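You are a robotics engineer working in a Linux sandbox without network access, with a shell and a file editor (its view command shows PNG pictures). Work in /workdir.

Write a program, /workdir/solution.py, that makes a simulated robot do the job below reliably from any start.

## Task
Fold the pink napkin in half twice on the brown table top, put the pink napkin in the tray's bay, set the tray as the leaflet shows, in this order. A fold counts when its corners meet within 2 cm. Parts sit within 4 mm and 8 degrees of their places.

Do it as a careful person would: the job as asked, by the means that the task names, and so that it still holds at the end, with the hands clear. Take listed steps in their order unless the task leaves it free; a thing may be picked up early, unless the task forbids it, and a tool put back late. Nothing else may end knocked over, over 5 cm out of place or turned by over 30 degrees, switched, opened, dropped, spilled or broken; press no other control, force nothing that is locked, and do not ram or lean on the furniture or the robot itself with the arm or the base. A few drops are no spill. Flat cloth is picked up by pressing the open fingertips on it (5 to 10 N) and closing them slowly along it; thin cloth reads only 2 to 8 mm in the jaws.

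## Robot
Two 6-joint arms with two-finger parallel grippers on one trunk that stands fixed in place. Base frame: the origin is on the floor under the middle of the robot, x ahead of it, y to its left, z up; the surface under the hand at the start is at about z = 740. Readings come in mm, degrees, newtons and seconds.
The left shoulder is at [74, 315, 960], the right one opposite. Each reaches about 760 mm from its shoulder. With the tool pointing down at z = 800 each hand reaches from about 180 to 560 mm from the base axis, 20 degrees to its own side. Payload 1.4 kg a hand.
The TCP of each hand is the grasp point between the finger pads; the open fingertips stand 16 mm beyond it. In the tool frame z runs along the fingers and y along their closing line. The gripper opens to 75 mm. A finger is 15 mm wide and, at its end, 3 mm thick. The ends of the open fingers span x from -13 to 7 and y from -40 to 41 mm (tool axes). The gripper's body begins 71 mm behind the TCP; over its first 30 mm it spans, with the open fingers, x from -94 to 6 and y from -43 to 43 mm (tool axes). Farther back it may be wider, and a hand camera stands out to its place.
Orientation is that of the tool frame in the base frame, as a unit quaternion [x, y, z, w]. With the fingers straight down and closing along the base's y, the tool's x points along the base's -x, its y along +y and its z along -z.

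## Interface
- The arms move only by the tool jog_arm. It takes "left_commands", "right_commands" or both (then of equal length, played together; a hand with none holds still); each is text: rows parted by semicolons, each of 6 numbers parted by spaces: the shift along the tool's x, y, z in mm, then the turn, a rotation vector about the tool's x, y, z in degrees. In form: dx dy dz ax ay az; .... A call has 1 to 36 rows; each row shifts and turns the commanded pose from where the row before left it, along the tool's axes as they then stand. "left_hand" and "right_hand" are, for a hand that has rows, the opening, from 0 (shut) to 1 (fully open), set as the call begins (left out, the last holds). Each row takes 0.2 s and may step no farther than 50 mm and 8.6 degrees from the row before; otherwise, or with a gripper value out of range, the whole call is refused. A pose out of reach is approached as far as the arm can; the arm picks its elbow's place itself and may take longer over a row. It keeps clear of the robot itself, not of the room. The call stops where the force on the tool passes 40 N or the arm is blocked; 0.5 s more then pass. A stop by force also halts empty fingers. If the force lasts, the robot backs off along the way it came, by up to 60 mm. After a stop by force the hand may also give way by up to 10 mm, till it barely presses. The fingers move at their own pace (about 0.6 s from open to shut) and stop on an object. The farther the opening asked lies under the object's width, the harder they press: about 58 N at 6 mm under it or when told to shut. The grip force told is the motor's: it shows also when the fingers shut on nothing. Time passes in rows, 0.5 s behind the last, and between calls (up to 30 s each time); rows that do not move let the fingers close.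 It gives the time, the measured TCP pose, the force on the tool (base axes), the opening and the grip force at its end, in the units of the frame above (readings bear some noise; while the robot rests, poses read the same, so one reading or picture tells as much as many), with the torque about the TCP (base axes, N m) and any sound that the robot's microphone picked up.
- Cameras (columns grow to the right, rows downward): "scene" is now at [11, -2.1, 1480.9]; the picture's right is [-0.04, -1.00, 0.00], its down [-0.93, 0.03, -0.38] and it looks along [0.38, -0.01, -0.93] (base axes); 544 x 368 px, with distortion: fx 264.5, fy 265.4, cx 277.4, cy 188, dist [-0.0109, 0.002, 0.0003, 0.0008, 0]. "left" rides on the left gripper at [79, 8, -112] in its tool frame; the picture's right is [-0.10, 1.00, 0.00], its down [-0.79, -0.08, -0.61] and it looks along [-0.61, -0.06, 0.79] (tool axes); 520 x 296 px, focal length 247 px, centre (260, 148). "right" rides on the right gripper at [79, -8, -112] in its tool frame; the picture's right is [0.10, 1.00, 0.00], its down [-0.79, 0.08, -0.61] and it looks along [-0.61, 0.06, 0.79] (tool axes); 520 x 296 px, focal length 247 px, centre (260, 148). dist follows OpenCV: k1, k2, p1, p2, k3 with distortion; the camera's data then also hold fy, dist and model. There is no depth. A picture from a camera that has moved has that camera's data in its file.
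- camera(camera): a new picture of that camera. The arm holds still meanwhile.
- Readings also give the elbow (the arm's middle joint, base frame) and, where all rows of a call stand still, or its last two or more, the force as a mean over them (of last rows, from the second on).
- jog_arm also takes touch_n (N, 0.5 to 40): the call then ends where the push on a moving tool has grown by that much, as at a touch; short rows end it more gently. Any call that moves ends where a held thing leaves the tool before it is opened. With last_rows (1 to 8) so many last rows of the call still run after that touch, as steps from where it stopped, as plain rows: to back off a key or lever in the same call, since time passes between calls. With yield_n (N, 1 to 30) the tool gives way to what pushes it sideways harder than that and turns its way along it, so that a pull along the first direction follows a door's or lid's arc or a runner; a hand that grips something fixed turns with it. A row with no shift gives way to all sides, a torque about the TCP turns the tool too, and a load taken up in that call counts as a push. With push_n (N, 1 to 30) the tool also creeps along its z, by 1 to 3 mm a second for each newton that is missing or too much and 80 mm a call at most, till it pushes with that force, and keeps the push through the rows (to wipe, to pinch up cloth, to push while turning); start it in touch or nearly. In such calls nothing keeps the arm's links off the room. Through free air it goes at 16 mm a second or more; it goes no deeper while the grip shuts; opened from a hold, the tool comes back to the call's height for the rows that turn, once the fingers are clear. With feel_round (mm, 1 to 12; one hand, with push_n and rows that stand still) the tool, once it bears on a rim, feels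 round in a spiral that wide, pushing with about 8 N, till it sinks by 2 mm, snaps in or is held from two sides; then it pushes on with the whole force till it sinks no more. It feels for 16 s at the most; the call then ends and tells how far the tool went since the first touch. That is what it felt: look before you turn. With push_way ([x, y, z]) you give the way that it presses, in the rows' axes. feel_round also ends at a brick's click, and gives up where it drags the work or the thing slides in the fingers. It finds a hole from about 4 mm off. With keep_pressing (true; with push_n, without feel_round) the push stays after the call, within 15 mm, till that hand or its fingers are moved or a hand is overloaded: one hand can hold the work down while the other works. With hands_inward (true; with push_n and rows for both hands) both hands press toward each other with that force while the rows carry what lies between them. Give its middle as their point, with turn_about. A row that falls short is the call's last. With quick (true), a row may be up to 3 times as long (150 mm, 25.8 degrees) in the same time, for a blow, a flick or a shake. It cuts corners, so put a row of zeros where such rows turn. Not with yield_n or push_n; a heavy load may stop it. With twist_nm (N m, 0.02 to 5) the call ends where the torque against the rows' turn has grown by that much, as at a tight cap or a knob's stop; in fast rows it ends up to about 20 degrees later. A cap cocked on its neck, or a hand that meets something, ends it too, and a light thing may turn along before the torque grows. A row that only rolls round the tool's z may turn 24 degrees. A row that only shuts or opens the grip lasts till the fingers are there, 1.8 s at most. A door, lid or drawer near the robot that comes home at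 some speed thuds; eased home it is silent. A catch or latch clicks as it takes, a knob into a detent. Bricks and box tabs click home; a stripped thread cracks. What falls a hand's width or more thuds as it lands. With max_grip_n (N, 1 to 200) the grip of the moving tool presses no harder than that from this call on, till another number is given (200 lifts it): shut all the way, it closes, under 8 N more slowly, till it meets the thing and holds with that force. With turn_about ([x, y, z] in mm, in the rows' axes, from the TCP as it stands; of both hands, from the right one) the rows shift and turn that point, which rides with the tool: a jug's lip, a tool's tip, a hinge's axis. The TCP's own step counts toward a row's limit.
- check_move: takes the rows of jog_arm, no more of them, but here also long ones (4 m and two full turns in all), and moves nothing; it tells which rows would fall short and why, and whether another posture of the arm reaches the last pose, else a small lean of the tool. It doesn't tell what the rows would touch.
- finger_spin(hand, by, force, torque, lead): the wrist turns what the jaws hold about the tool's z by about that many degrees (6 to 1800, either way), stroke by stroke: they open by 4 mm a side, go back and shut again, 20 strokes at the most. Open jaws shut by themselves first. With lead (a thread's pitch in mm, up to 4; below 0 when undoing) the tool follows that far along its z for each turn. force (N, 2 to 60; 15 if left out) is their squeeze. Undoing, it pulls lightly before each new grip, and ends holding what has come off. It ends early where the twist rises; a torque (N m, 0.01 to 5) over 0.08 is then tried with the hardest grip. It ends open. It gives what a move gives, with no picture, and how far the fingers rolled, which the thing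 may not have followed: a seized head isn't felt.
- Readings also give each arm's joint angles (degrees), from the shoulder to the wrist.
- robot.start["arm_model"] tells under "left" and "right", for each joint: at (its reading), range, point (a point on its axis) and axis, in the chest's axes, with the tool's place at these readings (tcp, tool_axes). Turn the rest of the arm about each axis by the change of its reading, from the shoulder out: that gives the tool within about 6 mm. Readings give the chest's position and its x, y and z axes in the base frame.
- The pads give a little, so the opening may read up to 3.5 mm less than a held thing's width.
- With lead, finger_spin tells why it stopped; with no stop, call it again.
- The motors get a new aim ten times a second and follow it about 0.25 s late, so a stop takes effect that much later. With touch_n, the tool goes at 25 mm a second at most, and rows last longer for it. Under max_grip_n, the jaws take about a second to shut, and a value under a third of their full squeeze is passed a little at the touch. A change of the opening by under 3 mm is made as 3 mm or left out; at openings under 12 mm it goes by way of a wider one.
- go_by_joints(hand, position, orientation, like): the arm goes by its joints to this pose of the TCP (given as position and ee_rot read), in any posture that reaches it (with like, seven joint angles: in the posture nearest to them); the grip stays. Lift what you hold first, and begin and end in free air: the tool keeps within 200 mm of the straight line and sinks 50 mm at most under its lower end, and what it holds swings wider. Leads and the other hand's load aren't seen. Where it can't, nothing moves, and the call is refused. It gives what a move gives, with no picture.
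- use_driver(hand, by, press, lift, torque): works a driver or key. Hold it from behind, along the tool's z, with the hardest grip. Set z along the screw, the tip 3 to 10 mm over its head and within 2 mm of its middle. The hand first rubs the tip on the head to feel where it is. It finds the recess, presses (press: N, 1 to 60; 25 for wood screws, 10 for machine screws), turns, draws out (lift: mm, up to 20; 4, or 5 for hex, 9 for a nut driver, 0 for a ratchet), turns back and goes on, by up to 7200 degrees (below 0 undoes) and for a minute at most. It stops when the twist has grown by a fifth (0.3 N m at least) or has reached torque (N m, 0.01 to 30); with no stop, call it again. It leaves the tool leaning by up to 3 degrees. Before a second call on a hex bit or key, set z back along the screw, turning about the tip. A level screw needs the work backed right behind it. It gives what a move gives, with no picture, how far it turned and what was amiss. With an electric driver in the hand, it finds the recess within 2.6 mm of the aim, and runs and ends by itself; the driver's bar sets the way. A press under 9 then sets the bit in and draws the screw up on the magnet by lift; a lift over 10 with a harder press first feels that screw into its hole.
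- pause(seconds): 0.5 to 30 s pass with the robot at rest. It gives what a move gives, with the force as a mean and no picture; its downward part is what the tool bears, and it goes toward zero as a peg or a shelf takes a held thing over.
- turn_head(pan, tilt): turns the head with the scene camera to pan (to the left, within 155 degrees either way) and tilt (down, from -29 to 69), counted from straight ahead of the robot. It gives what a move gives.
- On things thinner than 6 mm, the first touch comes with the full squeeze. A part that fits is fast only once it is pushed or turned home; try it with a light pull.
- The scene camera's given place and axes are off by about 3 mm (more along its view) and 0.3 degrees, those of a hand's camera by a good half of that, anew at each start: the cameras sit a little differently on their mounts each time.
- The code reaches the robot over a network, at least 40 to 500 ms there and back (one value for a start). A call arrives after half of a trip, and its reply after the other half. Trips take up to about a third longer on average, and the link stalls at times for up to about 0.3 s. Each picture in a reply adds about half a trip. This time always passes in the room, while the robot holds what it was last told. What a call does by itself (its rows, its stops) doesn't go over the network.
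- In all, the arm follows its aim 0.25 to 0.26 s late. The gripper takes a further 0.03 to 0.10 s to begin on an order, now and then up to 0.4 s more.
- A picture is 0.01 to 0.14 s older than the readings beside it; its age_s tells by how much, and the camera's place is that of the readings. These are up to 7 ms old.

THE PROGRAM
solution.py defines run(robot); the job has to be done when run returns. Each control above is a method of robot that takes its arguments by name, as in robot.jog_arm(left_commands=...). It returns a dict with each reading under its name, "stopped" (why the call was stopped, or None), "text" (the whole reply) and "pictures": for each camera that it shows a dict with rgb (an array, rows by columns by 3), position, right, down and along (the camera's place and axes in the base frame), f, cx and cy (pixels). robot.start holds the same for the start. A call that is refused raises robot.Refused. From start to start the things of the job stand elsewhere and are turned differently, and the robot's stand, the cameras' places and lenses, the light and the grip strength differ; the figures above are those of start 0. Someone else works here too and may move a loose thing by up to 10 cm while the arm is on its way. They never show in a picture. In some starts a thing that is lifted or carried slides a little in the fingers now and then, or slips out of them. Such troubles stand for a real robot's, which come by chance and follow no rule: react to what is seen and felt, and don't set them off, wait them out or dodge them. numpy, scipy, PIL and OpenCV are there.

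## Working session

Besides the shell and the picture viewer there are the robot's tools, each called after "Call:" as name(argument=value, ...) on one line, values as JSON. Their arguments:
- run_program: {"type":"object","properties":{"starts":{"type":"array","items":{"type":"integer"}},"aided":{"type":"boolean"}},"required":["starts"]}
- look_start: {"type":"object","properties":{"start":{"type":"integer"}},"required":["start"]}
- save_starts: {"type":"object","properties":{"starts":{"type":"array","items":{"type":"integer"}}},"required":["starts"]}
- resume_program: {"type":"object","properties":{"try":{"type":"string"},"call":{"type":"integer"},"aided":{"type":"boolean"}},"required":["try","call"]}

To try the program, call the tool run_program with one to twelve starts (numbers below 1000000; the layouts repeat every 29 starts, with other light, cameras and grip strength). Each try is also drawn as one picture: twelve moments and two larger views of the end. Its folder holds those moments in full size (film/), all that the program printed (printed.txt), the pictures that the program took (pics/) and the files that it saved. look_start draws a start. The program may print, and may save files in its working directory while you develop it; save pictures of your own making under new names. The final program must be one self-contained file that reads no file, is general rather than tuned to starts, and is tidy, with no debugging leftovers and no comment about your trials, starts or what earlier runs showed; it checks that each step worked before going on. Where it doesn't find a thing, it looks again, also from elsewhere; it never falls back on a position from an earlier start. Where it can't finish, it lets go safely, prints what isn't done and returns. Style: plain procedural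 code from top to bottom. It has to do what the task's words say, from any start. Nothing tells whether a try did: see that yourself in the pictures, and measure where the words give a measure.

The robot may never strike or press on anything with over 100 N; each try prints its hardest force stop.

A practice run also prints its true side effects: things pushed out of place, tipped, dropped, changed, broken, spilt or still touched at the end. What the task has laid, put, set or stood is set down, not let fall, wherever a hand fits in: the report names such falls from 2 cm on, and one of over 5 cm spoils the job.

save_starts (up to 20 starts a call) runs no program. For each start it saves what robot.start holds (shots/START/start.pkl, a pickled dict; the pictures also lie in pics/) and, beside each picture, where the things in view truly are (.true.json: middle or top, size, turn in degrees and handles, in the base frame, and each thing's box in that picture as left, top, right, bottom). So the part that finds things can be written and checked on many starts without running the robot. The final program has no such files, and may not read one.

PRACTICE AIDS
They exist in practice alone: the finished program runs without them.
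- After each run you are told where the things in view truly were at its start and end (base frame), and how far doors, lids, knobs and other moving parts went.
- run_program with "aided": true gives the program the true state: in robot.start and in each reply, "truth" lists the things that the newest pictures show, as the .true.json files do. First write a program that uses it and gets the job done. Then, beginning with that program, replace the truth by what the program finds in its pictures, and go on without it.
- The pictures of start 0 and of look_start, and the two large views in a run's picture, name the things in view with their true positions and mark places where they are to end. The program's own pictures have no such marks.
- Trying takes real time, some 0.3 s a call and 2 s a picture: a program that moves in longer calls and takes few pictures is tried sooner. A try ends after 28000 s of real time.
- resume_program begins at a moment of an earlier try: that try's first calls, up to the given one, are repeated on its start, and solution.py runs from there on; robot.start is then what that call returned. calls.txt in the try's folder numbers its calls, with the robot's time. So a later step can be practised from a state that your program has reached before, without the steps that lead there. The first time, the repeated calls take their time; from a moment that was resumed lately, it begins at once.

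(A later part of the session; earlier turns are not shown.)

```bash
cd /workdir/dev; cat src/38_survey.py; cat devwrap.py; diff src_068/40_napkin.py src/40_napkin.py
```

```text
# ---------------------------------------------------------------- finding the things

# Coloured bands of the things: the tints against the table's, and from what height to what height.
BANDS = {'bottle': [((-0.44, -0.04, -0.38), 50, 122), ((0.11, -0.3, 0.0), 138, 182)],
         'sleeve': [((0.33, -0.04, -0.3), 30, 44)],
         'vase': [((-0.29, 0.22, 0.15), 12, 78)],
         'block': [((0.04, -0.18, 0.25), 25, 43)],
         'flute': [((-0.21, 0.16, -0.55), 118, 118)],
         'rose': [((0.55, 0.2, -0.15), 106, 110), ((-0.3, -0.03, -0.15), 4, 90)]}
LYING_BANDS = {**BANDS, 'sleeve': [((0.25, -0.04, 0.0), 8, 40)],
               'flute': [((-0.22, 0.17, 0.45), 12, 106)] + BANDS['flute']}
KINDS = ('bottle', 'sleeve', 'vase', 'block', 'flute', 'flute', 'rose')


def table_cells(size):
    return cells(WORLD.table[:2] - TABLE_HALF + 12, WORLD.table[:2] + TABLE_HALF - 12, size).reshape(-1, 3)


def likeness(view, colour):
    """How much each pixel has this colour, from 0 for the table's own colour to 1."""
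    if not hasattr(view, 'tints'):
        spots = table_cells(12)
        pixels = project(view, spots[gap_to_fittings(spots + 5 * UP) > 10])[None]
        bare = sample(view.hidden | napkin_mask(view), pixels, 1.0)[0] == 0
        view.tints = tints(view)
        if bare.sum() > 12:
            WORLD.wood[view.camera] = np.median(sample(view.tints, pixels)[0][bare], 0)
        view.tints -= WORLD.wood.get(view.camera, WORLD.wood['scene'])
    weights = np.array([1, 1, 0.3])
    return np.clip(1.2 - 1.3 * norm((view.tints - colour) * weights, axis=-1) / norm(colour * weights), 0, 1)


def colour_scores(views, kind, poses):
    """How well the pictures show a thing's colours at each pose, and other colours beside it."""
    axes, total = poses[:, None, :3, 2], 0
    bands = (BANDS if poses[0, 2, 2] > 0.8 else LYING_BANDS)[kind]
    for colour, low, high in bands:
        z = np.linspace(low, high, int((high - low) / 16) + 1 + (high > low))[:, None]
        middles, radius, found, seen = place_of(poses)[:, None] + z * axes, radius_at(kind, z), 0, 0
        for view in views:
            side = unit(np.cross(axes, place_of(view.pose) - middles))
            ways = np.array([0 * side, side, -side, np.cross(side, axes), np.cross(axes, side)])
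            inside = project(view, middles + 0.55 * radius * ways)
            beside = project(view, middles + (radius + 7) * ways[1:3])
            image = likeness(view, colour) * ~view.hidden
            weight = 1 - sample(view.hidden, inside, 1.0).mean(0)
            found += (sample(image, inside).mean(0) - 0.8 * weight * sample(image, beside).mean(0)).mean(1)
            seen += weight.mean(1)
        total += found / (seen + 0.3)
    return total / len(bands)


def lying_pose(kind, point, yaw, along=0.5):
    """A thing on its side with its top toward a heading and this share of its length over a point."""
    slope = 7.0 if kind == 'rose' else 0.0
    rest = 9.5 if kind == 'rose' else max(radius for _, radius in PROFILE[kind])
    middle = point + (0.5 - along) * height_of(kind) * level(yaw) + rest * UP
    return shift(middle) @ turn(Z, yaw) @ turn(Y, 90 - slope) @ shift([0, 0, -height_of(kind) / 2])


def lying_candidates(views, kind, spots):
    """Poses on the side that have the first coloured band where that colour shows most."""
    colour, low, high = LYING_BANDS[kind][0]
    along = (low + high) / 2 / height_of(kind)
    lifted = spots + radius_at(kind, (low + high) / 2) * UP
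    shown = sum(sample(likeness(view, colour) * ~view.hidden, project(view, lifted)) for view in views)
    spots = spots[np.argsort(-shown)[:250]]
    return np.concatenate([lying_pose(kind, spots, yaw, along) for yaw in np.arange(0.0, 360, 6)])


def surface_points(thing):
    heights = np.linspace(0, height_of(thing.kind), int(height_of(thing.kind) / 12) + 2)[:, None, None]
    return carried(thing.pose, radius_at(thing.kind, heights) * level(np.arange(0, 360, 30)) + heights * UP)


def hide(view, things):
    """The view with these things masked."""
    slices = [rings[k:k + 2].reshape(-1, 3) for rings in map(surface_points, things) for k in range(len(rings) - 1)]
    return Record(**{**vars(view), 'hidden': view.hidden | covered(view, slices, 1)})


def middle_of(thing):
    return place_of(thing.pose @ shift([0, 0, height_of(thing.kind) / 2]))


def upright(thing):
    return thing.pose[2, 2] > 0.8


def loose_things():
    return [thing for thing in WORLD.things if thing.seat is None]


def forget(thing):
    WORLD.things = [other for other in WORLD.things if other is not thing]


def refit(views, thing, off=7):
    """Fit a thing that rests on the table or, less evenly, on the tray. Gives how well its outline agrees."""
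    rough = ground_at(surface_points(thing)).any()
    spread = [off, off, 2 + 4 * rough, 0.5 + 4 * rough, 0.5 + 4 * rough, 0.5 if upright(thing) else 5]
    pose, agree = fit_thing(views, thing, thing.pose, spread, shift(middle_of(thing)))
    if agree > 0.3:
        thing.pose = pose
    return agree


def search(views, kind, spots):
    """The thing that the pictures show best. One that has been upset may lie on its side."""
    choices = [] if kind == 'rose' else [shift(spots)]
    if kind == 'rose' or (WORLD.surveyed and kind != 'block'):
        choices.append(lying_candidates(views, kind, spots))
    found = []
    for poses in choices:
        scores = colour_scores(views, kind, poses)
        thing = Record(kind=kind, pose=poses[scores.argmax()], score=scores.max(), seat=None, agree=0, shown=0)
        if kind != 'block':
            thing.agree = np.nan_to_num(refit(views, thing))
        found.append(thing)
    return max(found, key=lambda thing: thing.score + thing.agree)


def find_things(views, known):
    """Add what is missing to the things known, the clearest first. Gives whether all were seen."""
    WORLD.things, kinds, views = list(known), list(KINDS), [hide(view, known) for view in views]
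    for thing in known:
        kinds.remove(thing.kind)
    for kind in kinds:
        spots = table_cells(4)
        if WORLD.surveyed and kind != 'block':
            spots += ground_at(spots)[:, None] * UP
        above = spots + (20 if WORLD.surveyed else 10) * UP
        gaps = [gap_to_fittings(above)] + [gap_to_thing(thing, above) for thing in WORLD.things]
        thing = search(views, kind, spots[np.min(gaps, 0) > (-4 if kind == 'rose' else 4)])
        if thing.score > (0.4 if upright(thing) else 0.2):
            WORLD.things.append(thing)
            views = [hide(view, [thing]) for view in views]
    return len(WORLD.things) == len(KINDS)


def showing(view, thing):
    """How well a picture shows a thing at or just beside its place."""
    beside = cells((-8, -8), (8, 8), 4).reshape(-1, 3) - TABLE * UP
    return colour_scores([view], thing.kind, shift(beside) @ thing.pose).max()


def find_tray_again(scene):
    tray, agree = fit_tray(scene, WORLD.tray, hide(scene, WORLD.things).hidden)
    if agree > 70:
        WORLD.tray = levelled(tray)
    else:
        find_fittings(scene)
    for thing in WORLD.things:
        if thing.seat is not None:
            thing.pose = WORLD.tray @ thing.seat


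def tours(known):
    """Lists of (target, yaw, pitch) for closer looks: at what has been found anew, then all over."""
    if known and len(WORLD.things) == len(KINDS):
        yield [(middle_of(thing), yaw, pitch) for thing in WORLD.things[len(known):]
               for yaw, pitch in ((0, -10), (50, 25), (-50, 25))]
    for stops in (((-250, 355, 0, -10), (0, 335, 0, 0), (-170, 5, 0, 0)),
                  ((-130, 315, 50, 20), (-130, 235, -50, 20)),
                  ((-100, -250, 0, 10), (-100, -350, 45, 25))):
        yield [(WORLD.table + [x, y, 30], yaw, pitch) for x, y, yaw, pitch in stops]


def survey(anew=False):
    """Look whether all stands where it was, and find what does not from several sides."""
    park_both()
    scene = look('scene')
    find_tray_again(scene)
    known = [thing for thing in WORLD.things
             if thing.seat is not None or (not anew and showing(scene, thing) > 0.5 * thing.shown - 0.05)]
    if len(known) < len(KINDS):
        dbg('survey lost', *['%s %.2f/%.2f' % (t.kind[:2], showing(scene, t), t.shown) for t in WORLD.things if known and not any(t is k for k in known)])  # DEV
        views = [scene]
        find_things(views, known)
        for tour in tours(known):
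            for target, yaw, pitch in tour:
                hand = 'left' if target[1] > WORLD.table[1] - 150 else 'right'
                views += filter(None, [peek(hand, target, yaw, pitch, distance=400, slant=24)])
            park_both()
            if find_things(views, known):
                break
        tell_things()  # DEV
    WORLD.surveyed = True
    for thing in WORLD.things:
        thing.shown = showing(scene, thing)

# ================= DEV
import pickle, time, copy, traceback
np.set_printoptions(precision=1,suppress=True,linewidth=170)
class Stop(Exception): pass
STOP=99;START=None
LOG=[];TRUTH={};LASTT=[]
class Proxy:
    def __init__(s,r):
        s.r=r;s.start=r.start;s.Refused=r.Refused;s.n=0;s.note('start',{},dict(r.start))
    def note(s,name,kw,r):
        r={k:v for k,v in r.items()}
        if 'clock' in r: s.last=r
        if r.get('truth'): LASTT[:]=r['truth']
        for t in r.get('truth') or []:
            k=t['name'].split()[-1];c=t.get('centre',t.get('top'))
            if k=='flute':
                ks=[q for q in ('flute','flute2') if q in TRUTH]
                d=[norm(np.subtract(TRUTH[q]['centre'],c)) for q in ks]
                k=ks[int(np.argmin(d))] if d and (min(d)<60 or len(d)==2) else ('flute2' if d else 'flute')
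            TRUTH[k]=t
        LOG.append((name,kw,r,copy.deepcopy(ARM)))
    def __getattr__(s,name):
        def f(**kw):
            s.n+=1
            try: r=getattr(s.r,name)(**kw)
            except s.Refused as e:
                s.n-=1;LOG.append((name,kw,{'refused':str(e)},None));dbg('REFUSED',name,str(e)[:150]);raise
            s.note(name,kw,r)
            if r.get('stopped'): dbg('STOPPED',r['stopped'],{k:v for k,v in kw.items() if 'comm' not in k})
            return r
        return f
DBG=[]
def dbg(*a):
    DBG.append('#%d t%.0f '%(WORLD.robot.n,WORLD.robot.last['clock'])+' '.join(('%.1f'%x if isinstance(x,float) else str(x)) for x in a))
def checkpoint(tag):
    if START is not None and isinstance(tag,int) and tag<=START: return
    w={k:v for k,v in vars(WORLD).items() if k!='robot'}
    pickle.dump((WORLD.robot.n,ARM,w,TRUTH),open('ck_%s.pkl'%tag,'wb'));dbg('CHECKPOINT',tag)
    if tag in (1,2,3,4,10): r4('NAP%d'%tag)
    if tag==STOP: look('scene');raise Stop()
def truth_world():
    WORLD.things=[]
    for k,t in TRUTH.items():
        kind=k.rstrip('2');c=np.array(t.get('centre',t.get('top')))
        if kind in PROFILE:
            WORLD.things.append(Record(kind=kind,pose=shift(c)@turn(Z,t['yaw'])@turn(Y,t['tilt'])@shift([0,0,-height_of(kind)/2])))
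        if kind=='tray': WORLD.tray=shift([*c[:2],TABLE])@turn(Z,t['yaw']+90)
        if kind=='leaflet': WORLD.leaflet=shift([*c[:2],TABLE])@turn(Z,t['yaw']+90)@shift([-96,0,0])
_run=globals().get('run')
def run(robot):
    WORLD.robot=Proxy(robot)
    if START is not None:
        global get_ready,persist
        _persist=persist;n=[0]
        def get_ready(): restore()
        def persist(a,*k):
            n[0]+=1
            if n[0]>START: return _persist(a,*k)
    try: (globals().get('body') or _run)(WORLD.robot)
    except Stop: pass
    except Exception: dbg('EXC',*[l.strip()[:110] for l in traceback.format_exc().split('\n') if l.strip() and not set(l.strip())<=set('~^')][-3:])
    finally:
        pickle.dump(LOG,open('log.pkl','wb'));open('dbg.txt','w').write('\n'.join(DBG)+'\n')
LAYOUT={(603,378):0,(278,215):1,(583,229):2,(562,297):3,(503,307):4,(424,164):5,(528,261):6,(493,328):7,(749,272):8,(621,155):9,(356,279):10,(326,409):11,(502,239):12,(342,347):13,(661,153):14,(300,249):15,(758,259):16,(437,183):17,(525,255):18,(363,192):19,(657,259):20,(432,391):21,(733,363):22,(296,235):23,(618,318):24,(591,390):25,(444,197):26,(335,436):27,(672,304):28}
def layout():
    c=TRUTH['bottle']['centre'][:2];return LAYOUT[min(LAYOUT,key=lambda k:norm(np.subtract(k,c)))]
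def nap(tag=''):
    t=TRUTH['napkin'];c=np.array(t['own_corners']);dbg(tag,'NAP',c.astype(int).tolist(),'top',t['top_z'],'open',t['lies_open']);return c
def restore():
    import base64
    st=WORLD.robot.start;cks=[pickle.loads(base64.b64decode(c)) for c in CK]
    n,arm,w,t=min(cks,key=lambda c:sum(norm(place_of(chain(h,c[1][h].joints)[-1])-st[h+'_position']) for h in SIDE) if 'left_position' in st else 0)
    for a in arm.values():
        pass
    ARM.update(arm);vars(WORLD).update(w);TRUTH.update(t);WORLD.robot.n=n
def gaps(tag=''):
    T=nap(tag);d=norm(T[:,None,:2]-T[None,:,:2],axis=-1);dbg('GAPS',d[np.triu_indices(4,1)].round())
def C(): return np.array(TRUTH['napkin']['own_corners']) if AIDED() else np.zeros((4,3))
def r4(tag):
    if not AIDED(): return dbg(tag,[ARM[h].width for h in SIDE])
    c=C();r=c-c[0];d=norm(c[:,None]-c[None],axis=-1)
    s=('c3',r[3].astype(int),'c1',r[1].astype(int),'c2-c1',(c[2]-c[1]).astype(int)) if d.max()>100 else ('x',r[:,0].astype(int),'y',r[:,1].astype(int),'z',r[:,2].astype(int),'MAX',d.max())
    dbg(tag,'c0',c[0].astype(int),*s,'top',TRUTH['napkin']['top_z']-740,[ARM[h].width for h in SIDE])

def true_c(kind,near):
    c=[t for t in LASTT if t['name'].split()[-1]==kind]
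    return min(c,key=lambda t:norm(np.subtract(t['centre'],near))) if c else None
def tell_left(thing,pose,agree,seat):
    t=true_c(thing.kind,middle_of(thing)) if AIDED() else None
    o=['left',thing.kind,'%.2f'%agree,I(place_of(thing.pose-pose))]
    if t is not None: o+=['true',I(np.array(t['centre'])-middle_of(Record(kind=thing.kind,pose=pose))),'t%d'%t['tilt']]
    dbg(*o)
def AIDED(): return bool(TRUTH)
def tell_things():
    o=[]
    for t in WORLD.things:
        if t.seat is None:
            c=middle_of(t);d=min([norm((np.array(u['centre'])-c)[:2]) for k,u in TRUTH.items() if k.rstrip('2')==t.kind],default=-1)
            o.append('%s%s %d/%d %s'%(t.kind[:2],'' if upright(t) else '_',100*t.score,100*t.agree,('%d'%d if d<9 else '!!%d'%d)))
    dbg(len(WORLD.things),' | '.join(o))
def show_plan(thing,p):
    dbg('plan',p.hand,thing.kind,'h%d p%d w%d'%(p.grip[2,3],round(np.degrees(np.arccos(-p.grip[2,2]))),p.width),I(place_of(p.take)[:2]),'to',I(place_of(p.goal)[:2]),'room %d'%p.room)
def true_hole(step):
    T=TRUTH['tray'];return place_of(shift([*T['centre'][:2],TABLE])@turn(Z,T['yaw']+90)@shift([HOLE_X,HOLES[step.hole][0],8+step.rim]))
def true_rel(step):
    est=load_pose('right');h=height_of(step.kind)/2
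    t=true_c(step.kind,place_of(est)+h*UP)
    if t is None: return np.full(3,99.),-1
    return np.array(t['centre'])-h*est[:3,2]-true_hole(step),t['tilt']
def I(v): return ','.join('%d'%round(x) for x in v)
def tell_aim(step,mouth,ahead):
    if not AIDED(): return
    rel,tilt=true_rel(step);dbg('AIM err',I(foot('right')-mouth-step.beyond*ahead-rel),'t%d'%tilt)
def tell_depth(tag,step,mouth,aim=None):
    o='%s %d'%(tag,mouth[2]-foot('right')[2])
    if aim is not None: o+='[%s]'%I((foot('right')-place_of(aim))[:2])
    if AIDED() and LOOKS:
        look('right');rel,tilt=true_rel(step);o+='(%s t%d)'%(I(rel),tilt)
    dbg('D',o)
LOOKS=False
6a7
> FLAP = 48.0
109a111,114
> def holds_cloth(hand):
>     return 1.0 < ARM[hand].width < 14
> 
> 
111c116
<     if not all(1.0 < ARM[hand].width < 14 for hand in hands):
---
>     if not all(map(holds_cloth, hands)):
124c129
< def pinch(grips, force=7):
---
> def pinch(grips, force):
133a139,149
> 
> 
> def pinch_with_both(grips):
>     """A hand that misses tries again with another opening, while the other one keeps its hold."""
>     pinch(grips, 7)
>     for width, inward in ((60, 0), (42, 5), (68, 9)):
>         missed = {hand: grip @ shift([-inward, 0, 0]) for hand, grip in grips.items() if not holds_cloth(hand)}
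>         for hand, grip in missed.items():
>             glide(hand, raised(grip, 25), 6, within=2, **{hand + '_hand': width / JAWS})
>         if missed:
>             pinch(missed, 9)
180c196
< def lift_and_lay(outline, paths, width, last_rows):
---
> def lift_and_lay(outline, paths, last_rows):
183c199
<         approach(hand, path[0], width)
---
>         approach(hand, path[0], PINCH_WIDTH)
185c201
<     pinch({hand: path[0] for hand, path in paths.items()})
---
>     pinch_with_both({hand: path[0] for hand, path in paths.items()})
201c217
< def turn_napkin_over(attempt):
---
> def turn_napkin_over():
204,205c220,221
<     start, width = line_across(outline, FLIPROW)
<     hang = NAPKIN - FLIPROW - PINCH_WIDTH / 2
---
>     start, width = line_across(outline, FLAP)
>     hang = NAPKIN - FLAP - PINCH_WIDTH / 2
215c231
<     lift_and_lay(outline, plan_lay(start, ends, width - 4 * (attempt % 3), keys_to, (0, 15, 30)), PINCH_WIDTH, 33)
---
>     lift_and_lay(outline, plan_lay(start, ends, width, keys_to, (0, 15, 30)), 33)
219c235
< def first_fold(attempt):
---
> def first_fold():
226c242,243
<         return ((start[0, 3] - end[0, 3], 185, 12), (trail, 176, 10), (0.88 * trail, 160, 5), (0.72 * trail, 147, 5), (0.42 * trail, 80, 9), (0, 7, 15))
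---
>         return ((start[0, 3] - end[0, 3], 185, 12), (trail, 176, 10), (0.88 * trail, 160, 5),
>                 (0.72 * trail, 147, 5), (0.42 * trail, 80, 9), (0, 7, 15))
232,233c249
<     paths = plan_lay(start, ends, width - 4 * (attempt % 3), keys_to, (30, 15))
<     lift_and_lay(outline, paths, PINCH_WIDTH - 10 * (attempt % 2), 34)
---
>     lift_and_lay(outline, plan_lay(start, ends, width, keys_to, (30, 15)), 34)
239,240c255,258
< # Where the hands take the strip, from the right end of its crease: (across, along).
< CREASE_HOLD, CORNER_HOLD = np.array([16.0, 36, 0]), np.array([126.0, 20, 0])
---
> # Where the left hand takes the strip, from the right end of its crease, and where the right hand
> # takes it, from the corners at that end: (across, along).
> CREASE_HOLD, CORNER_HOLD = np.array([16.0, 36, 0]), np.array([-28.0, 22, 0])
> LAST_ROWS = 14
249c267
< def hold_poses(strip):
---
> def hold_poses(strip, corner=(155, 0, 0)):
252,253c270,271
<             strip @ scoop_pose([55, CORNER_HOLD[1] + 8, 0], 102, 40, 50, -15),
<             strip @ scoop_pose(CORNER_HOLD, 102, 40, 50, -15))
---
>             strip @ scoop_pose([55, CORNER_HOLD[1] + 6, 0], 102, 40, 50, -15),
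>             strip @ scoop_pose(corner + CORNER_HOLD, 102, 40, 50, -15))
283,285c301,303
< def clamp(hand, pose, width, ahead=0 * UP):
<     """Bring the upper finger down on what lies on the lower one, going ahead so as not to drag it back."""
<     end = shift(ahead) @ pose @ shift([0, 6 - width / 2, 0])
---
> def clamp(hand, pose, width, back=0 * UP):
>     """Bring the upper finger down on what lies on the lower one. Going back draws all layers taut."""
>     end = shift(back) @ pose @ shift([0, 6 - width / 2, 0])
291c309
< def scoop(hand, pose, width, run_up, ahead=0.0):
---
> def scoop(hand, pose, width, run_up, back=0.0):
295c313,314
<     clamp(hand, raised(pose, 1), width, ahead * unit(run_up))
---
>     clamp(hand, raised(pose, 1), width, back * (0.4 * UP - unit(run_up)))
> 
296a316,322
> def corner_of(points, near, ways):
>     """The outermost corner of an outline near a point, looking these ways along x and y."""
>     close = points[norm(points[:, :2] - near[:2], axis=1) < 45]
>     if len(close) < 8:
>         return None
>     reach = close[:, :2] @ ways
>     return (close[reach > reach.max() - 3].mean(0) + [*ways, 0]) * [1, 1, 0]
298c324,325
< def take_strip_end(outline, strip):
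---
> 
> def take_strip_end(outline, strip, corner):
301c328
<     crease, entry, corner = hold_poses(strip)
---
>     crease, entry, corner = hold_poses(strip, corner)
319,333c346,364
< def carry_paths(yaw, goals):
<     """Arcs over the strip's middle. The left hand rolls, as when turning a page."""
<     angles = np.linspace(0, np.pi, 37)[1:]
<     shares, paths = 0.35 * (1 - np.cos(angles)) + 0.3 * angles / np.pi, {}
<     for hand, goal in goals.items():
<         start = fingertips(hand)
<         height = ARC * norm(goal - start) / 2 - 20
<         points = start + np.outer(shares, goal - start) + np.outer(height * np.sin(angles), UP)
<         if hand == 'left':
<             turned = np.clip((angles / np.pi - 0.05) / 0.8, 0, 1)
<             poses = tool_pose(points, yaw - 20 + 8 * turned, 40 + 15 * np.sin(angles), 90 - 165 * turned)
<         else:
<             poses = tool_pose(points, yaw + 102, 40 - 25 * shares, 90) @ turn(Y, -15)
<         paths[hand] = eased(hand, poses @ shift([1.5, 0, 0] - FINGERTIP))
<     return paths
---
> def carry_path(hand, strip, goal):
>     """An arc over the strip's middle, then a low last stretch that lays the upper half taut.
> 
>     The left hand rolls on the way, as when turning a page, as far as its wrist allows.
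>     """
>     start, angles, yaw = fingertips(hand), np.linspace(0, np.pi, 34)[1:], heading(strip[:3, 0])
>     last = 65 * strip[:3, 1] - 18 * UP
>     shares = 0.35 * (1 - np.cos(angles)) + 0.3 * angles / np.pi
>     points = start + np.outer(shares, goal - last - start) + np.outer(60 * np.sin(angles), UP)
>     if hand == 'left':
>         rolls = np.arange(-75, -44, 5)
>         roll = rolls[np.minimum(leeway(hand, tool_pose(np.tile(points[-1] + 12 * UP, (7, 1)), yaw - 20, 42, rolls)), 9).argmax()]
>         turned = np.clip((angles / np.pi - 0.05) / 0.85, 0, 1)
>         dbg('roll', roll)  # DEV
>         poses = tool_pose(points, yaw - 20, 40 + 15 * np.sin(angles), 90 + (roll - 90) * turned)
>     else:
>         poses = tool_pose(points, yaw + 102, 40 - 25 * shares, 90) @ turn(Y, -15)
>     poses = poses @ shift([1.5, 0, 0] - FINGERTIP)
>     return eased(hand, np.concatenate([poses, line(poses[-1], shift(last) @ poses[-1], count=LAST_ROWS)]))
336,337c367
< def second_fold(attempt):
<     CORNER_HOLD[:2] = ((126, 20), (135, 14))[VAR()[1]]
---
> def second_fold():
342c372
<     crease, far = sure(*(edge_at(local, X, way, right + 15, right + 60) for way in (-1, 1)))
---
>     crease, far = sure(*(edge_at(local, X, way, right + 12, right + 50) for way in (-1, 1)))
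344,346c374,378
<     dbg('strip', pose_step(strip)[[0, 1, 5]], 'size', far - crease, left - right, 'c', carried(inv(strip), C())[:, :2].ravel().astype(int))  # DEV
<     take_strip_end(outline, strip)
<     holds = {hand: carried(inv(strip), fingertips(hand)[None])[0] for hand in SIDE}
---
>     across, along = strip[:3, 0], strip[:3, 1]
>     corner = np.array(sure(far - crease + 4, edge_at(local, Y, -1, far - 40, far - 8) - right, 0))
>     dbg('strip', pose_step(strip)[[0, 1, 5]], 'corner', corner[:2], corner_of(carried(inv(strip), outline), corner, (1, -1)), left - right, 'c', carried(inv(strip), C())[:, :2].ravel().astype(int))  # DEV
>     take_strip_end(outline, strip, corner)
>     holds = {hand: carried(inv(strip), fingertips(hand)[None])[0] - corner for hand in SIDE}
348c380
<     # Pull the strip taut and toward the right arm, then see where its other end has got to.
---
>     # Pull the strip taut and toward the right arm.
350c382
<     follow({hand: lines([tool(hand), raised(tool(hand), 25), shift(35 * UP - (pull + more) * strip[:3, 1]) @ tool(hand)], 7)
---
>     follow({hand: lines([tool(hand), raised(tool(hand), 25), shift(35 * UP - (pull + more) * along) @ tool(hand)], 7)
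353,362c385,397
<     local, end = carried(inv(strip), napkin_outline()), left - right - pull - 13
<     seen = edge_at(local, Y, 1, 100, 150) - 4, edge_at(local, X, 1, end - 70, end - 15)
<     dbg('end', np.array(seen), 'guess', end, 'c', carried(inv(strip), C())[:, :2].ravel().astype(int), 'holds', holds['left'][:2], holds['right'][:2])  # DEV
<     end = (seen[0] + end) / 2 if abs(seen[0] - end) < 12 else end
<     side = seen[1] - (far - crease + 4) if abs(seen[1] - NAPKIN / 2) < 45 else 0
< 
<     goals = carried(strip, np.array([[side + CREASE_HOLD[0], end - CREASE_HOLD[1] - NSHORT, 26],
<                                      [side + CORNER_HOLD[0] + FSIDE, end - CORNER_HOLD[1] - FSHORT, 12]]))
<     follow(carry_paths(heading(strip[:3, 0]), dict(zip(SIDE, goals))))
<     across, along = strip[:3, 0], strip[:3, 1]
---
> 
>     # Stop before the last stretch, to see the corners that are to be met.
>     guess = np.array([corner[0] - 5, left - right - pull - 13, 0])
>     goals = carried(strip, guess + [[holds['left'][0] - 1, -40, 22], [holds['right'][0] + 5, 2 - holds['right'][1], 12]])
>     paths = {hand: carry_path(hand, strip, goal) for hand, goal in zip(SIDE, goals)}
>     follow({hand: path[:-LAST_ROWS] for hand, path in paths.items()})
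>     view = look('right')
>     target = corner_of(carried(inv(strip), on_plane(view, napkin_edge(view), TABLE + 2)), guess, (1, 1))
>     dbg('end', target, 'guess', guess[:2], 'c', carried(inv(strip), C())[:, :2].ravel().astype(int), 'holds', holds['left'][:2], holds['right'][:2])  # DEV
>     change = strip[:3, :3] @ (0 * UP if target is None else target - guess)
>     changes = shift(np.outer(np.minimum(np.arange(1, LAST_ROWS + 1) / 8, 1), change))
>     follow({hand: changes @ path[-LAST_ROWS:] for hand, path in paths.items()})
>     expect_cloth(*SIDE)
364c399
<     dbg('tips', I(fingertips('right') - C()[0]), I(fingertips('left') - C()[0]), 'var', VAR())  # DEV
---
>     dbg('tips', I(fingertips('right') - C()[0]), I(fingertips('left') - C()[0]), 'miss', *[I(fingertips(h) - g - change) for h, g in zip(SIDE, goals)])  # DEV
366,367d400
<     look('left')
<     peek('left', fingertips('right') + 20 * along, 0, 15, distance=250, room=25, slant=22)
369,378c402,403
<     if VAR()[0] == 0:
<         draw_off(24, {'right': (11 * UP, 50 * UP)})
<     elif VAR()[0] == 1:
<         there = ARM['right'].goal
<         for k in (1, 2):
<             follow({'right': [there @ shift([0, 7.5 * k, 0])]}, right_hand=(2 + 15 * k) / JAWS)
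<         r4('opened')
<         there = ARM['right'].goal
<         follow({'right': lines([there, raised(there, 14), shift(45 * UP + 15 * along) @ there], 7)})
<     look('left'), look('right')
---
>     draw_off(24, {'right': (11 * UP, 50 * UP)})
>     look('right')  # DEV
393c418
< def put_napkin_in_bay(attempt):
---
> def take_crease(lean, depth, back):
401,402c426,428
<     dbg('quarter', place_of(crease), far - near, edge_at(local, Y, 1) - edge_at(local, Y, -1))  # DEV
<     anchor, grip = crease @ tip_pose([0, 95, 0], -90, 25), crease @ scoop_pose([0, 20, 0], 90, 40, 50)
---
>     dbg('quarter', place_of(crease), far - near, edge_at(local, Y, 1) - edge_at(local, Y, -1), 'var', lean, depth, back)  # DEV
>     anchor, grip = crease @ tip_pose([0, 114, 0], -90, 25), crease @ scoop_pose([0, depth, 0], 90, lean, 50)
>     run_up = (depth + 16) * crease[:3, 1]
404c430
<     approach('right', shift(-36 * crease[:3, 1]) @ grip, 50, 18)
---
>     approach('right', shift(-run_up) @ grip, 50, 18)
407c433
<     ARM['left'].push = -3 * UP
---
>     ARM['left'].push = -4 * UP
409c435
<     scoop('right', shift(-6 * VAR()[2] * crease[:3, 1]) @ grip, 50, (36 - 6 * VAR()[2]) * crease[:3, 1], 12 * VAR()[2])
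---
>     scoop('right', grip, 50, run_up, back)
410a437
>     look('left')  # DEV
412c439,450
<     goal = WORLD.tray @ shift([BAY_X, -85, TRAY_FLOOR + 3]) @ inv(crease) @ grip @ shift([0, -19, 0])
---
>     return crease
> 
> 
> def put_napkin_in_bay():
>     crease = take_crease(52, *VAR()[0])  # DEV
>     follow({'right': lines([tool('right'), shift(30 * UP - 25 * crease[:3, 1]) @ tool('right'), shift(-45 * crease[:3, 1] + 3 * UP) @ tool('right')], 7)})  # DEV
>     r4('dry')  # DEV
>     draw_off(16, {'right': (-28 * crease[:3, 1] + 8 * UP, -30 * crease[:3, 1] + 60 * UP)})  # DEV
>     r4('dryoff')  # DEV
>     depth, back = VAR()[1]
>     crease = take_crease(40, depth, back)
>     goal = WORLD.tray @ shift([BAY_X, -85, TRAY_FLOOR + 3]) @ scoop_pose([0, depth - back, 0], 90, 40, 50) @ shift([0, -19, 0])
419,421d456
< 
< 
< FLIPROW, ARC, NSHORT, FSHORT, FSIDE = 48, 0.7, 14, 18, 5
```

```bash
cd /workdir/runs; ls -d 069* | head -3; for d in 069*; do grep -h -E " (end|tips|landed|NAP3) " $d/dbg.txt | cut -d' ' -f3- | cut -c1-170; echo; done | head -60; for d in 066*; do grep -h -E " (tips|NAP3) " $d/dbg.txt | cut -d' ' -f3- | cut -c1-170; done | head -30
```

```text
069_start0
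069_start12
069_start146
end [142.4 189.6   0. ] guess [146.4 195.9] c [142 186 144  93 136  88 141 180] holds [-127.7   30.9] [-34.6  29.4]
landed c0 [510 180 742] x [ 0  2 -6  0] y [  0 -60 -66  -7] z [ 0 40 46 -1] MAX 80.7 top 48.0 [1.8, 2.2]
tips -29,-52,10 -116,-65,24 miss 6,-1,4 -5,-5,0
NAP3 c0 [511 181 742] x [0 7 3 0] y [  0 -22 -18  -8] z [ 0 -1  2 -1] MAX 23.1 top 31.0 [13.7, 24.1]

end [146.3 279.    0. ] guess [152.1 289.4] c [136 272 141 191 136 187 142 268] holds [-134.2   26.5] [-28.3  28.6]
landed c0 [503  92 743] x [ 0  1 -4  6] y [  0 -48 -52  -5] z [ 0 33 42 -2] MAX 67.0 top 45.0 [1.8, 2.1]
tips -17,-43,11 -120,-56,21 miss 4,0,2 -5,-1,2
NAP3 c0 [506  93 744] x [ 0  8 13  7] y [  0 -52 -54  -5] z [ 0 22 26 -3] MAX 61.3 top 39.0 [13.8, 24.2]

end [139.5 228.6   0. ] guess [144.5 233.1] c [139 227 151 135 146 132 136 221] holds [-128.9   30.7] [-29.8  26.9]
landed c0 [493 101 742] x [ 0 15 10 -2] y [  0 -35 -43  -8] z [ 0 28 40 -1] MAX 59.6 top 42.0 [1.6, 2.2]
tips -26,-37,9 -123,-52,25 miss 6,-1,5 -2,-1,-1
NAP3 c0 [494 101 742] x [ 0  9 12 -3] y [  0  -4 -10  -7] z [ 0 -1  1 -1] MAX 15.7 top 29.0 [13.8, 24.0]

end [149.9 188.4   0. ] guess [151.2 196.4] c [151 187 141 100 136  97 149 182] holds [-132.1   28. ] [-31.1  27.9]
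landed c0 [525 115 742] x [  0 -10 -16  -1] y [  0 -45 -49  -7] z [ 0 38 45 -1] MAX 68.4 top 47.0 [2.0, 2.0]
tips -32,-41,10 -130,-47,23 miss 5,0,3 -5,0,0
NAP3 c0 [525 116 742] x [ 0 -1 -1  0] y [ 0 -3 -6 -6] z [ 0  1  2 -1] MAX 6.4 top 30.0 [13.9, 24.1]

end [156.8 287.3   0. ] guess [152.4 289.1] c [144 281 150 190 147 187 142 276] holds [-133.4   29. ] [-23.2  31.3]
landed c0 [503  99 742] x [ 0 13 10 -3] y [  0 -39 -43  -6] z [ 0 34 40 -1] MAX 59.6 top 42.0 [1.8, 1.9]
tips -6,-35,11 -118,-51,21 miss 1,1,1 -2,-1,1
NAP3 c0 [503  99 742] x [ 0 10 12 -3] y [ 0 -4 -8 -6] z [ 0 -1 -1 -1] MAX 15.1 top 27.0 [13.8, 24.0]

end [145.6 282.8   0. ] guess [150.2 285.6] c [145 273 144 182 138 178 142 269] holds [-131.6   31.3] [-32.2  29.6]
landed c0 [515  60 742] x [  0  -8 -15  -4] y [  0 -42 -46  -3] z [ 0 35 41 -1] MAX 63.4 top 45.0 [1.9, 1.9]
tips -35,-35,11 -130,-48,23 miss 4,-2,3 -6,-3,1
NAP3 c0 [523  63 742] x [  0  -8 -10  -4] y [  0  -9 -13  -3] z [ 0 14 21 -1] MAX 26.6 top 33.0 [13.7, 24.1]

end [148.3 202.4   0. ] guess [190.3 196. ] c [-31 197  22 123 242  35 101 199] holds [-179.3   34.6] [-28.7  28.6]
landed c0 [315 133 752] c3 [140 -26 -11] c1 [ 31 -50  10] c2-c1 [233 -97 -21] top 36.0 [1.4, 1.7]
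tips 172,-71,1 17,-81,10 miss 2,-2,0 1,2,1
NAP3 c0 [313 133 751] c3 [142 -26 -10] c1 [ 19 -22  -9] c2-c1 [ 247 -126   -1] top 31.0 [14.5, 23.8]

end [155.2 282.    0. ] guess [147.5 285.1] c [149 279 140 187 133 184 148 274] holds [-127.8   28.4] [-30.7  30.4]
landed c0 [518  52 742] x [ 0  0 -7 -1] y [  0 -45 -49  -6] z [ 0 35 38 -1] MAX 62.4 top 43.0 [1.8, 2.2]
tips -21,-42,11 -120,-55,19 miss 0,1,-1 -3,-1,1
NAP3 c0 [518  54 742] x [ 0 -1 -1 -1] y [  0  -8 -12  -6] z [ 0  1  7 -1] MAX 13.9 top 29.0 [14.0, 24.1]

end [158.6 225.9   0. ] guess [150.1 229.2] c [153 223 144 136 141 131 153 212] holds [-132.6   33. ] [-29.7  28.8]
landed c0 [519 124 741] x [ 0 12  8  4] y [  0 -69 -74 -16] z [ 0 31 44  0] MAX 86.5 top 45.0 [1.9, 2.1]
tips -13,-66,13 -115,-77,25 miss 5,-3,4 -2,-3,2
NAP3 c0 [523 126 741] x [ 0 14 20  3] y [  0 -72 -76 -16] z [ 0 22 28  0] MAX 83.4 top 41.0 [13.9, 24.1]

end [152.6 268.7   0. ] guess [153.2 273.1] c [146 263 145 174 141 171 147 258] holds [-132.4   31.3] [-28.9  28.7]
landed c0 [518 109 742] x [ 0 -1 -5  1] y [  0 -52 -56  -6] z [ 0 35 41 -1] MAX 69.6 top 43.0 [1.8, 2.0]
tips -24,-46,13 -120,-60,26 miss 9,-1,6 -4,-1,3
NAP3 c0 [524 111 742] x [0 3 2 1] y [  0 -47 -47  -6] z [ 0 28 33 -1] MAX 57.5 top 36.0 [13.8, 24.0]

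end [148.4 190.1   0. ] guess [153.8 198.7] c [145 193 137 104 132 100 144 189] holds [-138.7   30.4] [-30.3  30. ]
landed c0 [506 129 742] x [ 0 -2 -6 -1] y [  0 -60 -63  -5] z [ 0 34 40 -1] MAX 74.9 top 44.0 [1.8, 2.0]
tips -19,-60,10 -120,-79,27 miss 7,-2,7 -6,-2,0
NAP3 c0 [510 132 742] x [ 0  1 -1  0] y [  0 -19 -19  -5] z [ 0  6 11 -1] MAX 22.0 top 35.0 [13.8, 24.0]

end [147.8 229.2   0. ] guess [151.4 240.1] c [147 233 144 150 140 147 149 228] holds [-132.6   32.3] [-29.2  26.8]
landed c0 [515 112 741] x [ 0 -2 -6  2] y [  0 -55 -59  -5] z [ 0 35 42  0] MAX 72.7 top 45.0 [1.7, 2.0]
tips -29,-58,15 -124,-68,27 miss 8,0,6 -6,-3,4
NAP3 c0 [519 114 741] x [0 5 7 1] y [  0 -18 -17  -6] z [0 0 0 0] MAX 18.7 top 26.0 [13.9, 24.1]

NAP3 c0 [522 198 742] x [ 0  0  3 -3] y [ 0 14  7 -8] z [ 0 -1  2 -1] MAX 22.2 top 26.0 [13.9, 13.9]
NAP3 c0 [533 150 742] x [ 0 -9 -4 -2] y [ 0 13  8 -7] z [ 0 -1  8 -1] MAX 21.2 top 24.0 [13.9, 13.9]
NAP3 c0 [536  43 741] x [  0  -7  -3 -15] y [  0  -1  -8 -28] z [ 0  1  3 -1] MAX 31.8 top 23.0 [13.8, 14.1]
NAP3 c0 [515  20 741] x [ 0  7 13 10] y [  0 -31 -37 -17] z [0 1 2 0] MAX 39.3 top 42.0 [13.7, 14.1]
NAP3 c0 [514  84 742] x [ 0 -7 -3  9] y [ 0 14  9 -2] z [ 0 -1  3 -1] MAX 22.6 top 29.0 [13.6, 14.0]
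NAP3 c0 [519  -4 742] x [  0 -13 -11   1] y [  0 -17 -22  -7] z [ 0  1  1 -1] MAX 24.6 top 52.0 [13.8, 14.0]
NAP3 c0 [502 194 741] x [ 0 -8 -2  1] y [  0  45  34 -10] z [0 0 0 0] MAX 55.7 top 21.0 [13.9, 13.9]
NAP3 c0 [517  42 741] x [  0 -21 -11   1] y [ 0  4  5 -6] z [0 0 0 0] MAX 24.2 top 24.0 [13.7, 14.0]
```

```bash
cd /workdir/runs; ls 069_start0; ls | grep -v _start | tail; cat ../dev/t41.py; grep -E " (strip|end|tips|landed|NAP3|roll|SHORT) " 069_start0/dbg.txt | cut -c1-200; diff <(sed -n '/^def carry_path/,/^BAY_X/p' ../solution.py) <(sed -n '/^def carry_path/,/^BAY_X/p' ../dev/src/40_napkin.py)
```

```text
calls.txt
ck_0.pkl
ck_1.pkl
ck_10.pkl
ck_2.pkl
ck_3.pkl
ck_4.pkl
ck_5.pkl
ck_6.pkl
ck_7.pkl
ck_8.pkl
ck_9.pkl
dbg.txt
film
film.png
log.pkl
pics
printed.txt
solution.py
from off import *
import glob,re,os
def corners(log,n):
    for i in range(n,0,-1):
        for t in log[i][2].get('truth') or []:
            if 'napkin' in t['name']: return np.array(t['own_corners'])
def I(v): return '%4d%4d'%tuple(np.round(v[:2]))
print('run       | hold c1-tip, c2-tip (z) | left hold  | tip-c0 | c0 slid | final c1-tip c2-tip | c1-c0 | c2-c0| c3-c0 | max')
for d in sorted(glob.glob('../runs/06[689]_*')):
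    run=os.path.basename(d);txt=open(d+'/dbg.txt').read()
    g=lambda tag:[int(x) for x in re.findall(r'#(\d+) t\d+ '+tag+' ',txt)]
    if not (g('corner') and g('landed') and g('NAP3')): continue
    log=[e for e in load(run) if e[3] is not None]
    a,b,c=g('corner')[-1],g('landed')[-1],g('NAP3')[-1]
    yaw=float(re.findall(r'strip \[\s*\S+\s+\S+\s+(\S+?)\s*\]',txt)[-1]);R=turn(Z,-yaw)[:3,:3]
    ARM.update(log[a][3]);take_readings(log[a][2]);ta=fingertips('right');la=fingertips('left');ca=corners(log,a)
    ARM.update(log[b][3]);take_readings(log[b][2]);tb=fingertips('right');lb=fingertips('left');cb=corners(log,b);cc=corners(log,c)
    cp=corners(log,a+1)
    # which of c1,c2 belong to the held end
    m=norm(cc[:,None]-cc[None],axis=-1).max()
    print(run[:3],'%4s'%run[9:],'|',I(R@(ca[1]-ta)),I(R@(ca[2]-ta)),'%3d'%(ca[1][2]-740),'|',I(R@(la-ta)),I(R@(lb-tb)),'|',I(R@(tb-cb[0])),'%3d'%(tb[2]-740),'|',I(R@(cb[0]-cp[0])),'|',I(R@(cc[1]-tb)),I(R@(cc[2]-tb)),'|',I(R@(cc[1]-cc[0])),I(R@(cc[2]-cc[0])),I(R@(cc[3]-cc[0])),'%3d'%m)
#122 t320 strip [379.4 -33.8   2.1] corner [151.4  -0.7] [150.6   2.7   0. ] 318.9 c [160 321 155   3 152  -6 159 316]
#142 t371 roll -75
#144 t379 end [142.4 189.6   0. ] guess [146.4 195.9] c [142 186 144  93 136  88 141 180] holds [-127.7   30.9] [-34.6  29.4]
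#145 t383 landed c0 [510 180 742] x [ 0  2 -6  0] y [  0 -60 -66  -7] z [ 0 40 46 -1] MAX 80.7 top 48.0 [1.8, 2.2]
#145 t383 tips -29,-52,10 -116,-65,24 miss 6,-1,4 -5,-5,0
#150 t392 NAP3 c0 [511 181 742] x [0 7 3 0] y [  0 -22 -18  -8] z [ 0 -1  2 -1] MAX 23.1 top 31.0 [13.7, 24.1]
```

```bash
cd /workdir/dev; diff <(sed -n '/^def carry_path/,/^BAY_X/p' ../runs/069_start0/solution.py) <(sed -n '/^def carry_path/,/^BAY_X/p' src/40_napkin.py); python3 t41.py; sed -n '140,150p' ../runs/069_start0/calls.txt | cut -c1-250
```

```text
run       | hold c1-tip, c2-tip (z) | left hold  | tip-c0 | c0 slid | final c1-tip c2-tip | c1-c0 | c2-c0| c3-c0 | max
066  116 |   35  -8   28 -12  24 | -100   7  -99 -12 |  -32 -21  16 |    4 -10 |   31  35   34  28 |   -1  14    3   7   -3  -8  22
066  119 |   29 -18   24 -22  33 |  -98   5 -100  -7 |  -34 -18  17 |    6  -8 |   27  33   32  28 |   -9  13   -4   8   -2  -7  21
066  121 |   24 -12   17 -19  35 | -102   1 -105 -13 |  -26 -34  11 |    2  -1 |   20  35   24  27 |   -7  -1   -3  -8  -16 -27  31
066  130 |   25  -3   25 -11  23 | -102   7 -107 -13 |  -15 -70  49 |   -2   8 |   20  38   26  32 |    5 -31   11 -38    9 -17  39
066  131 |   27 -14   24 -19  35 | -102   4 -103  -9 |  -27 -19  14 |    5 -12 |   18  32   23  27 |   -8  13   -4   9    9  -1  22
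066  135 |   22 -12   20 -16  31 | -101   2 -105  -9 |  -26 -58  50 |    4  -4 |   13  41   15  36 |  -13 -17  -11 -22    1  -7  24
066  138 |   29  -8   22 -12  25 |  -98   8  -96 -12 |  -14 -23  17 |    6  -4 |    7  68   13  57 |   -6  45   -1  34    1 -10  55
066  142 |   26 -13   25 -17  31 |  -99   6  -98 -11 |  -36 -28  16 |    7  -6 |   14  32   24  33 |  -21   4  -11   5    1  -6  24
068  145 |   25  -5   19 -12  30 | -103   4  -97  -9 |  -21 -37  12 |    7  -4 |   21   2   23   4 |   -6 -35   -4 -33   -1  -7  52
068  146 |   -3 -10    6 -15  20 | -112  11 -109 -13 |   -5 -32  11 |    5  -6 |  -14  51   13  36 |  -23  15    3   0    8  -7  38
068  148 |  -13 -23   22  -8  30 | -114  11 -118 -17 |  -30 -10  16 |    2  -8 |  -45 -76   25  16 |  -75 -86   -5   6  -14  23 125
068  150 |  -72 -33   13 -13   9 | -116  10 -120 -19 |   80 -24  17 |    7   2 | -156 -43    7  22 |  -77 -69   86  -4   95  -2 184
068  152 |   33 -10   30 -16  27 |  -99   6  -99 -10 |  -24 -40  17 |    3   4 |   34  34   36  30 |   10  -6   13 -11    5  -8  17
068  155 |   37 -14   32 -17  27 |  -99   4 -111 -12 |  -20 -45  13 |   -1   5 |   37  24   35  19 |   14 -21   12 -26   -1  -7  36
068  159 |   22  -6   20 -12  23 | -108  12 -109 -18 |  -26 -23  18 |    5 -11 |   27  22   33  21 |   -3  -5    3  -6    2  -5  31
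068  164 |   15  -8    8 -12  25 | -111  10 -113 -11 |  -24 -53  43 |    3  -3 |   18  45   16  39 |   -6  -9   -8 -15   -3  -5  17
068  167 |   32 -14   24 -17  30 | -100   4  -92  -6 |  -32 -31  11 |    5  -5 |   36  34   36  32 |   -1   2   -1   0   -3 -10  12
068  171 |   29 -11   26 -18  28 | -100   5 -101 -14 |  -34 -33  18 |    5  -4 |   34  20   36  18 |   -4 -12   -2 -14    2  -5  30
068  173 |   18   1   14  -5  25 | -110   8 -112 -15 |  -21 -35  12 |    5  -7 |   18  45   23  43 |   -8   6   -3   3    2  -4  13
069    0 |   35 -15   28 -22  34 |  -93   1  -88  -9 |  -31 -51  11 |    1  12 |   38  30   34  34 |    6 -22    2 -18    0  -8  23
069   12 |   20 -13   16 -19  34 | -106  -2 -103 -12 |  -17 -43  13 |    5   9 |   28  -8   33 -10 |    8 -52   13 -54    7  -5  61
069  146 |   44 -10   39 -14  27 |  -99   4  -98 -15 |  -26 -37  11 |    3   5 |   36  33   39  27 |    9  -4   12 -10   -3  -7  15
069  148 |   27 -11   23 -16  36 | -101   0  -98 -13 |  -29 -44  12 |    4   4 |   28  42   28  39 |   -1  -3   -1  -6    0  -6   6
069  150 |   21 -13   19 -17  33 | -110  -2 -112  -8 |   -9 -35  13 |    4   3 |   18  30   20  26 |   10  -5   11  -9   -3  -6  15
069  155 |   28 -17   21 -21  33 |  -99   2  -95 -11 |  -36 -34  12 |    8   1 |   36  28   33  24 |   -8  -9  -10 -13   -4  -3  26
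069  160 | -165 -25   32 -14  19 | -151   6 -155 -17 |  175 -63  13 |  -18  52 | -157  42   95 -73 |   20 -21  272-137  143 -20 304
069  164 |   24 -12   17 -15  33 |  -97  -2 -100 -10 |  -22 -42  12 |    3   5 |   21  36   21  32 |   -1  -8   -1 -12   -1  -6  13
069   18 |   28  -8   25 -17  29 | -103   4 -102 -13 |  -12 -66  13 |   -4  31 |   31  -3   37  -7 |   15 -72   21 -76    3 -16  83
069    2 |   27 -13   23 -18  31 | -103   3  -96 -13 |  -24 -46  15 |    7  13 |   33   1   32   1 |    3 -47    2 -47    1  -6  57
069   20 |   19  -9   16 -14  35 | -108   0 -102 -13 |  -23 -59  11 |   -1  16 |   27  42   25  42 |    0 -19   -2 -19    0  -5  21
069    4 |   29  -5   25 -10  28 | -103   6  -95 -11 |  -28 -58  15 |    3  16 |   37  42   39  43 |    5 -18    7 -17    1  -6  18
140 364.3 s jog_arm
141 366.0 s jog_arm
142 371.4 s jog_arm
143 378.9 s jog_arm
144 379.2 s camera
145 383.1 s jog_arm
146 384.6 s jog_arm
147 387.9 s jog_arm
148 389.5 s jog_arm
149 392.0 s jog_arm
150 392.2 s camera
```

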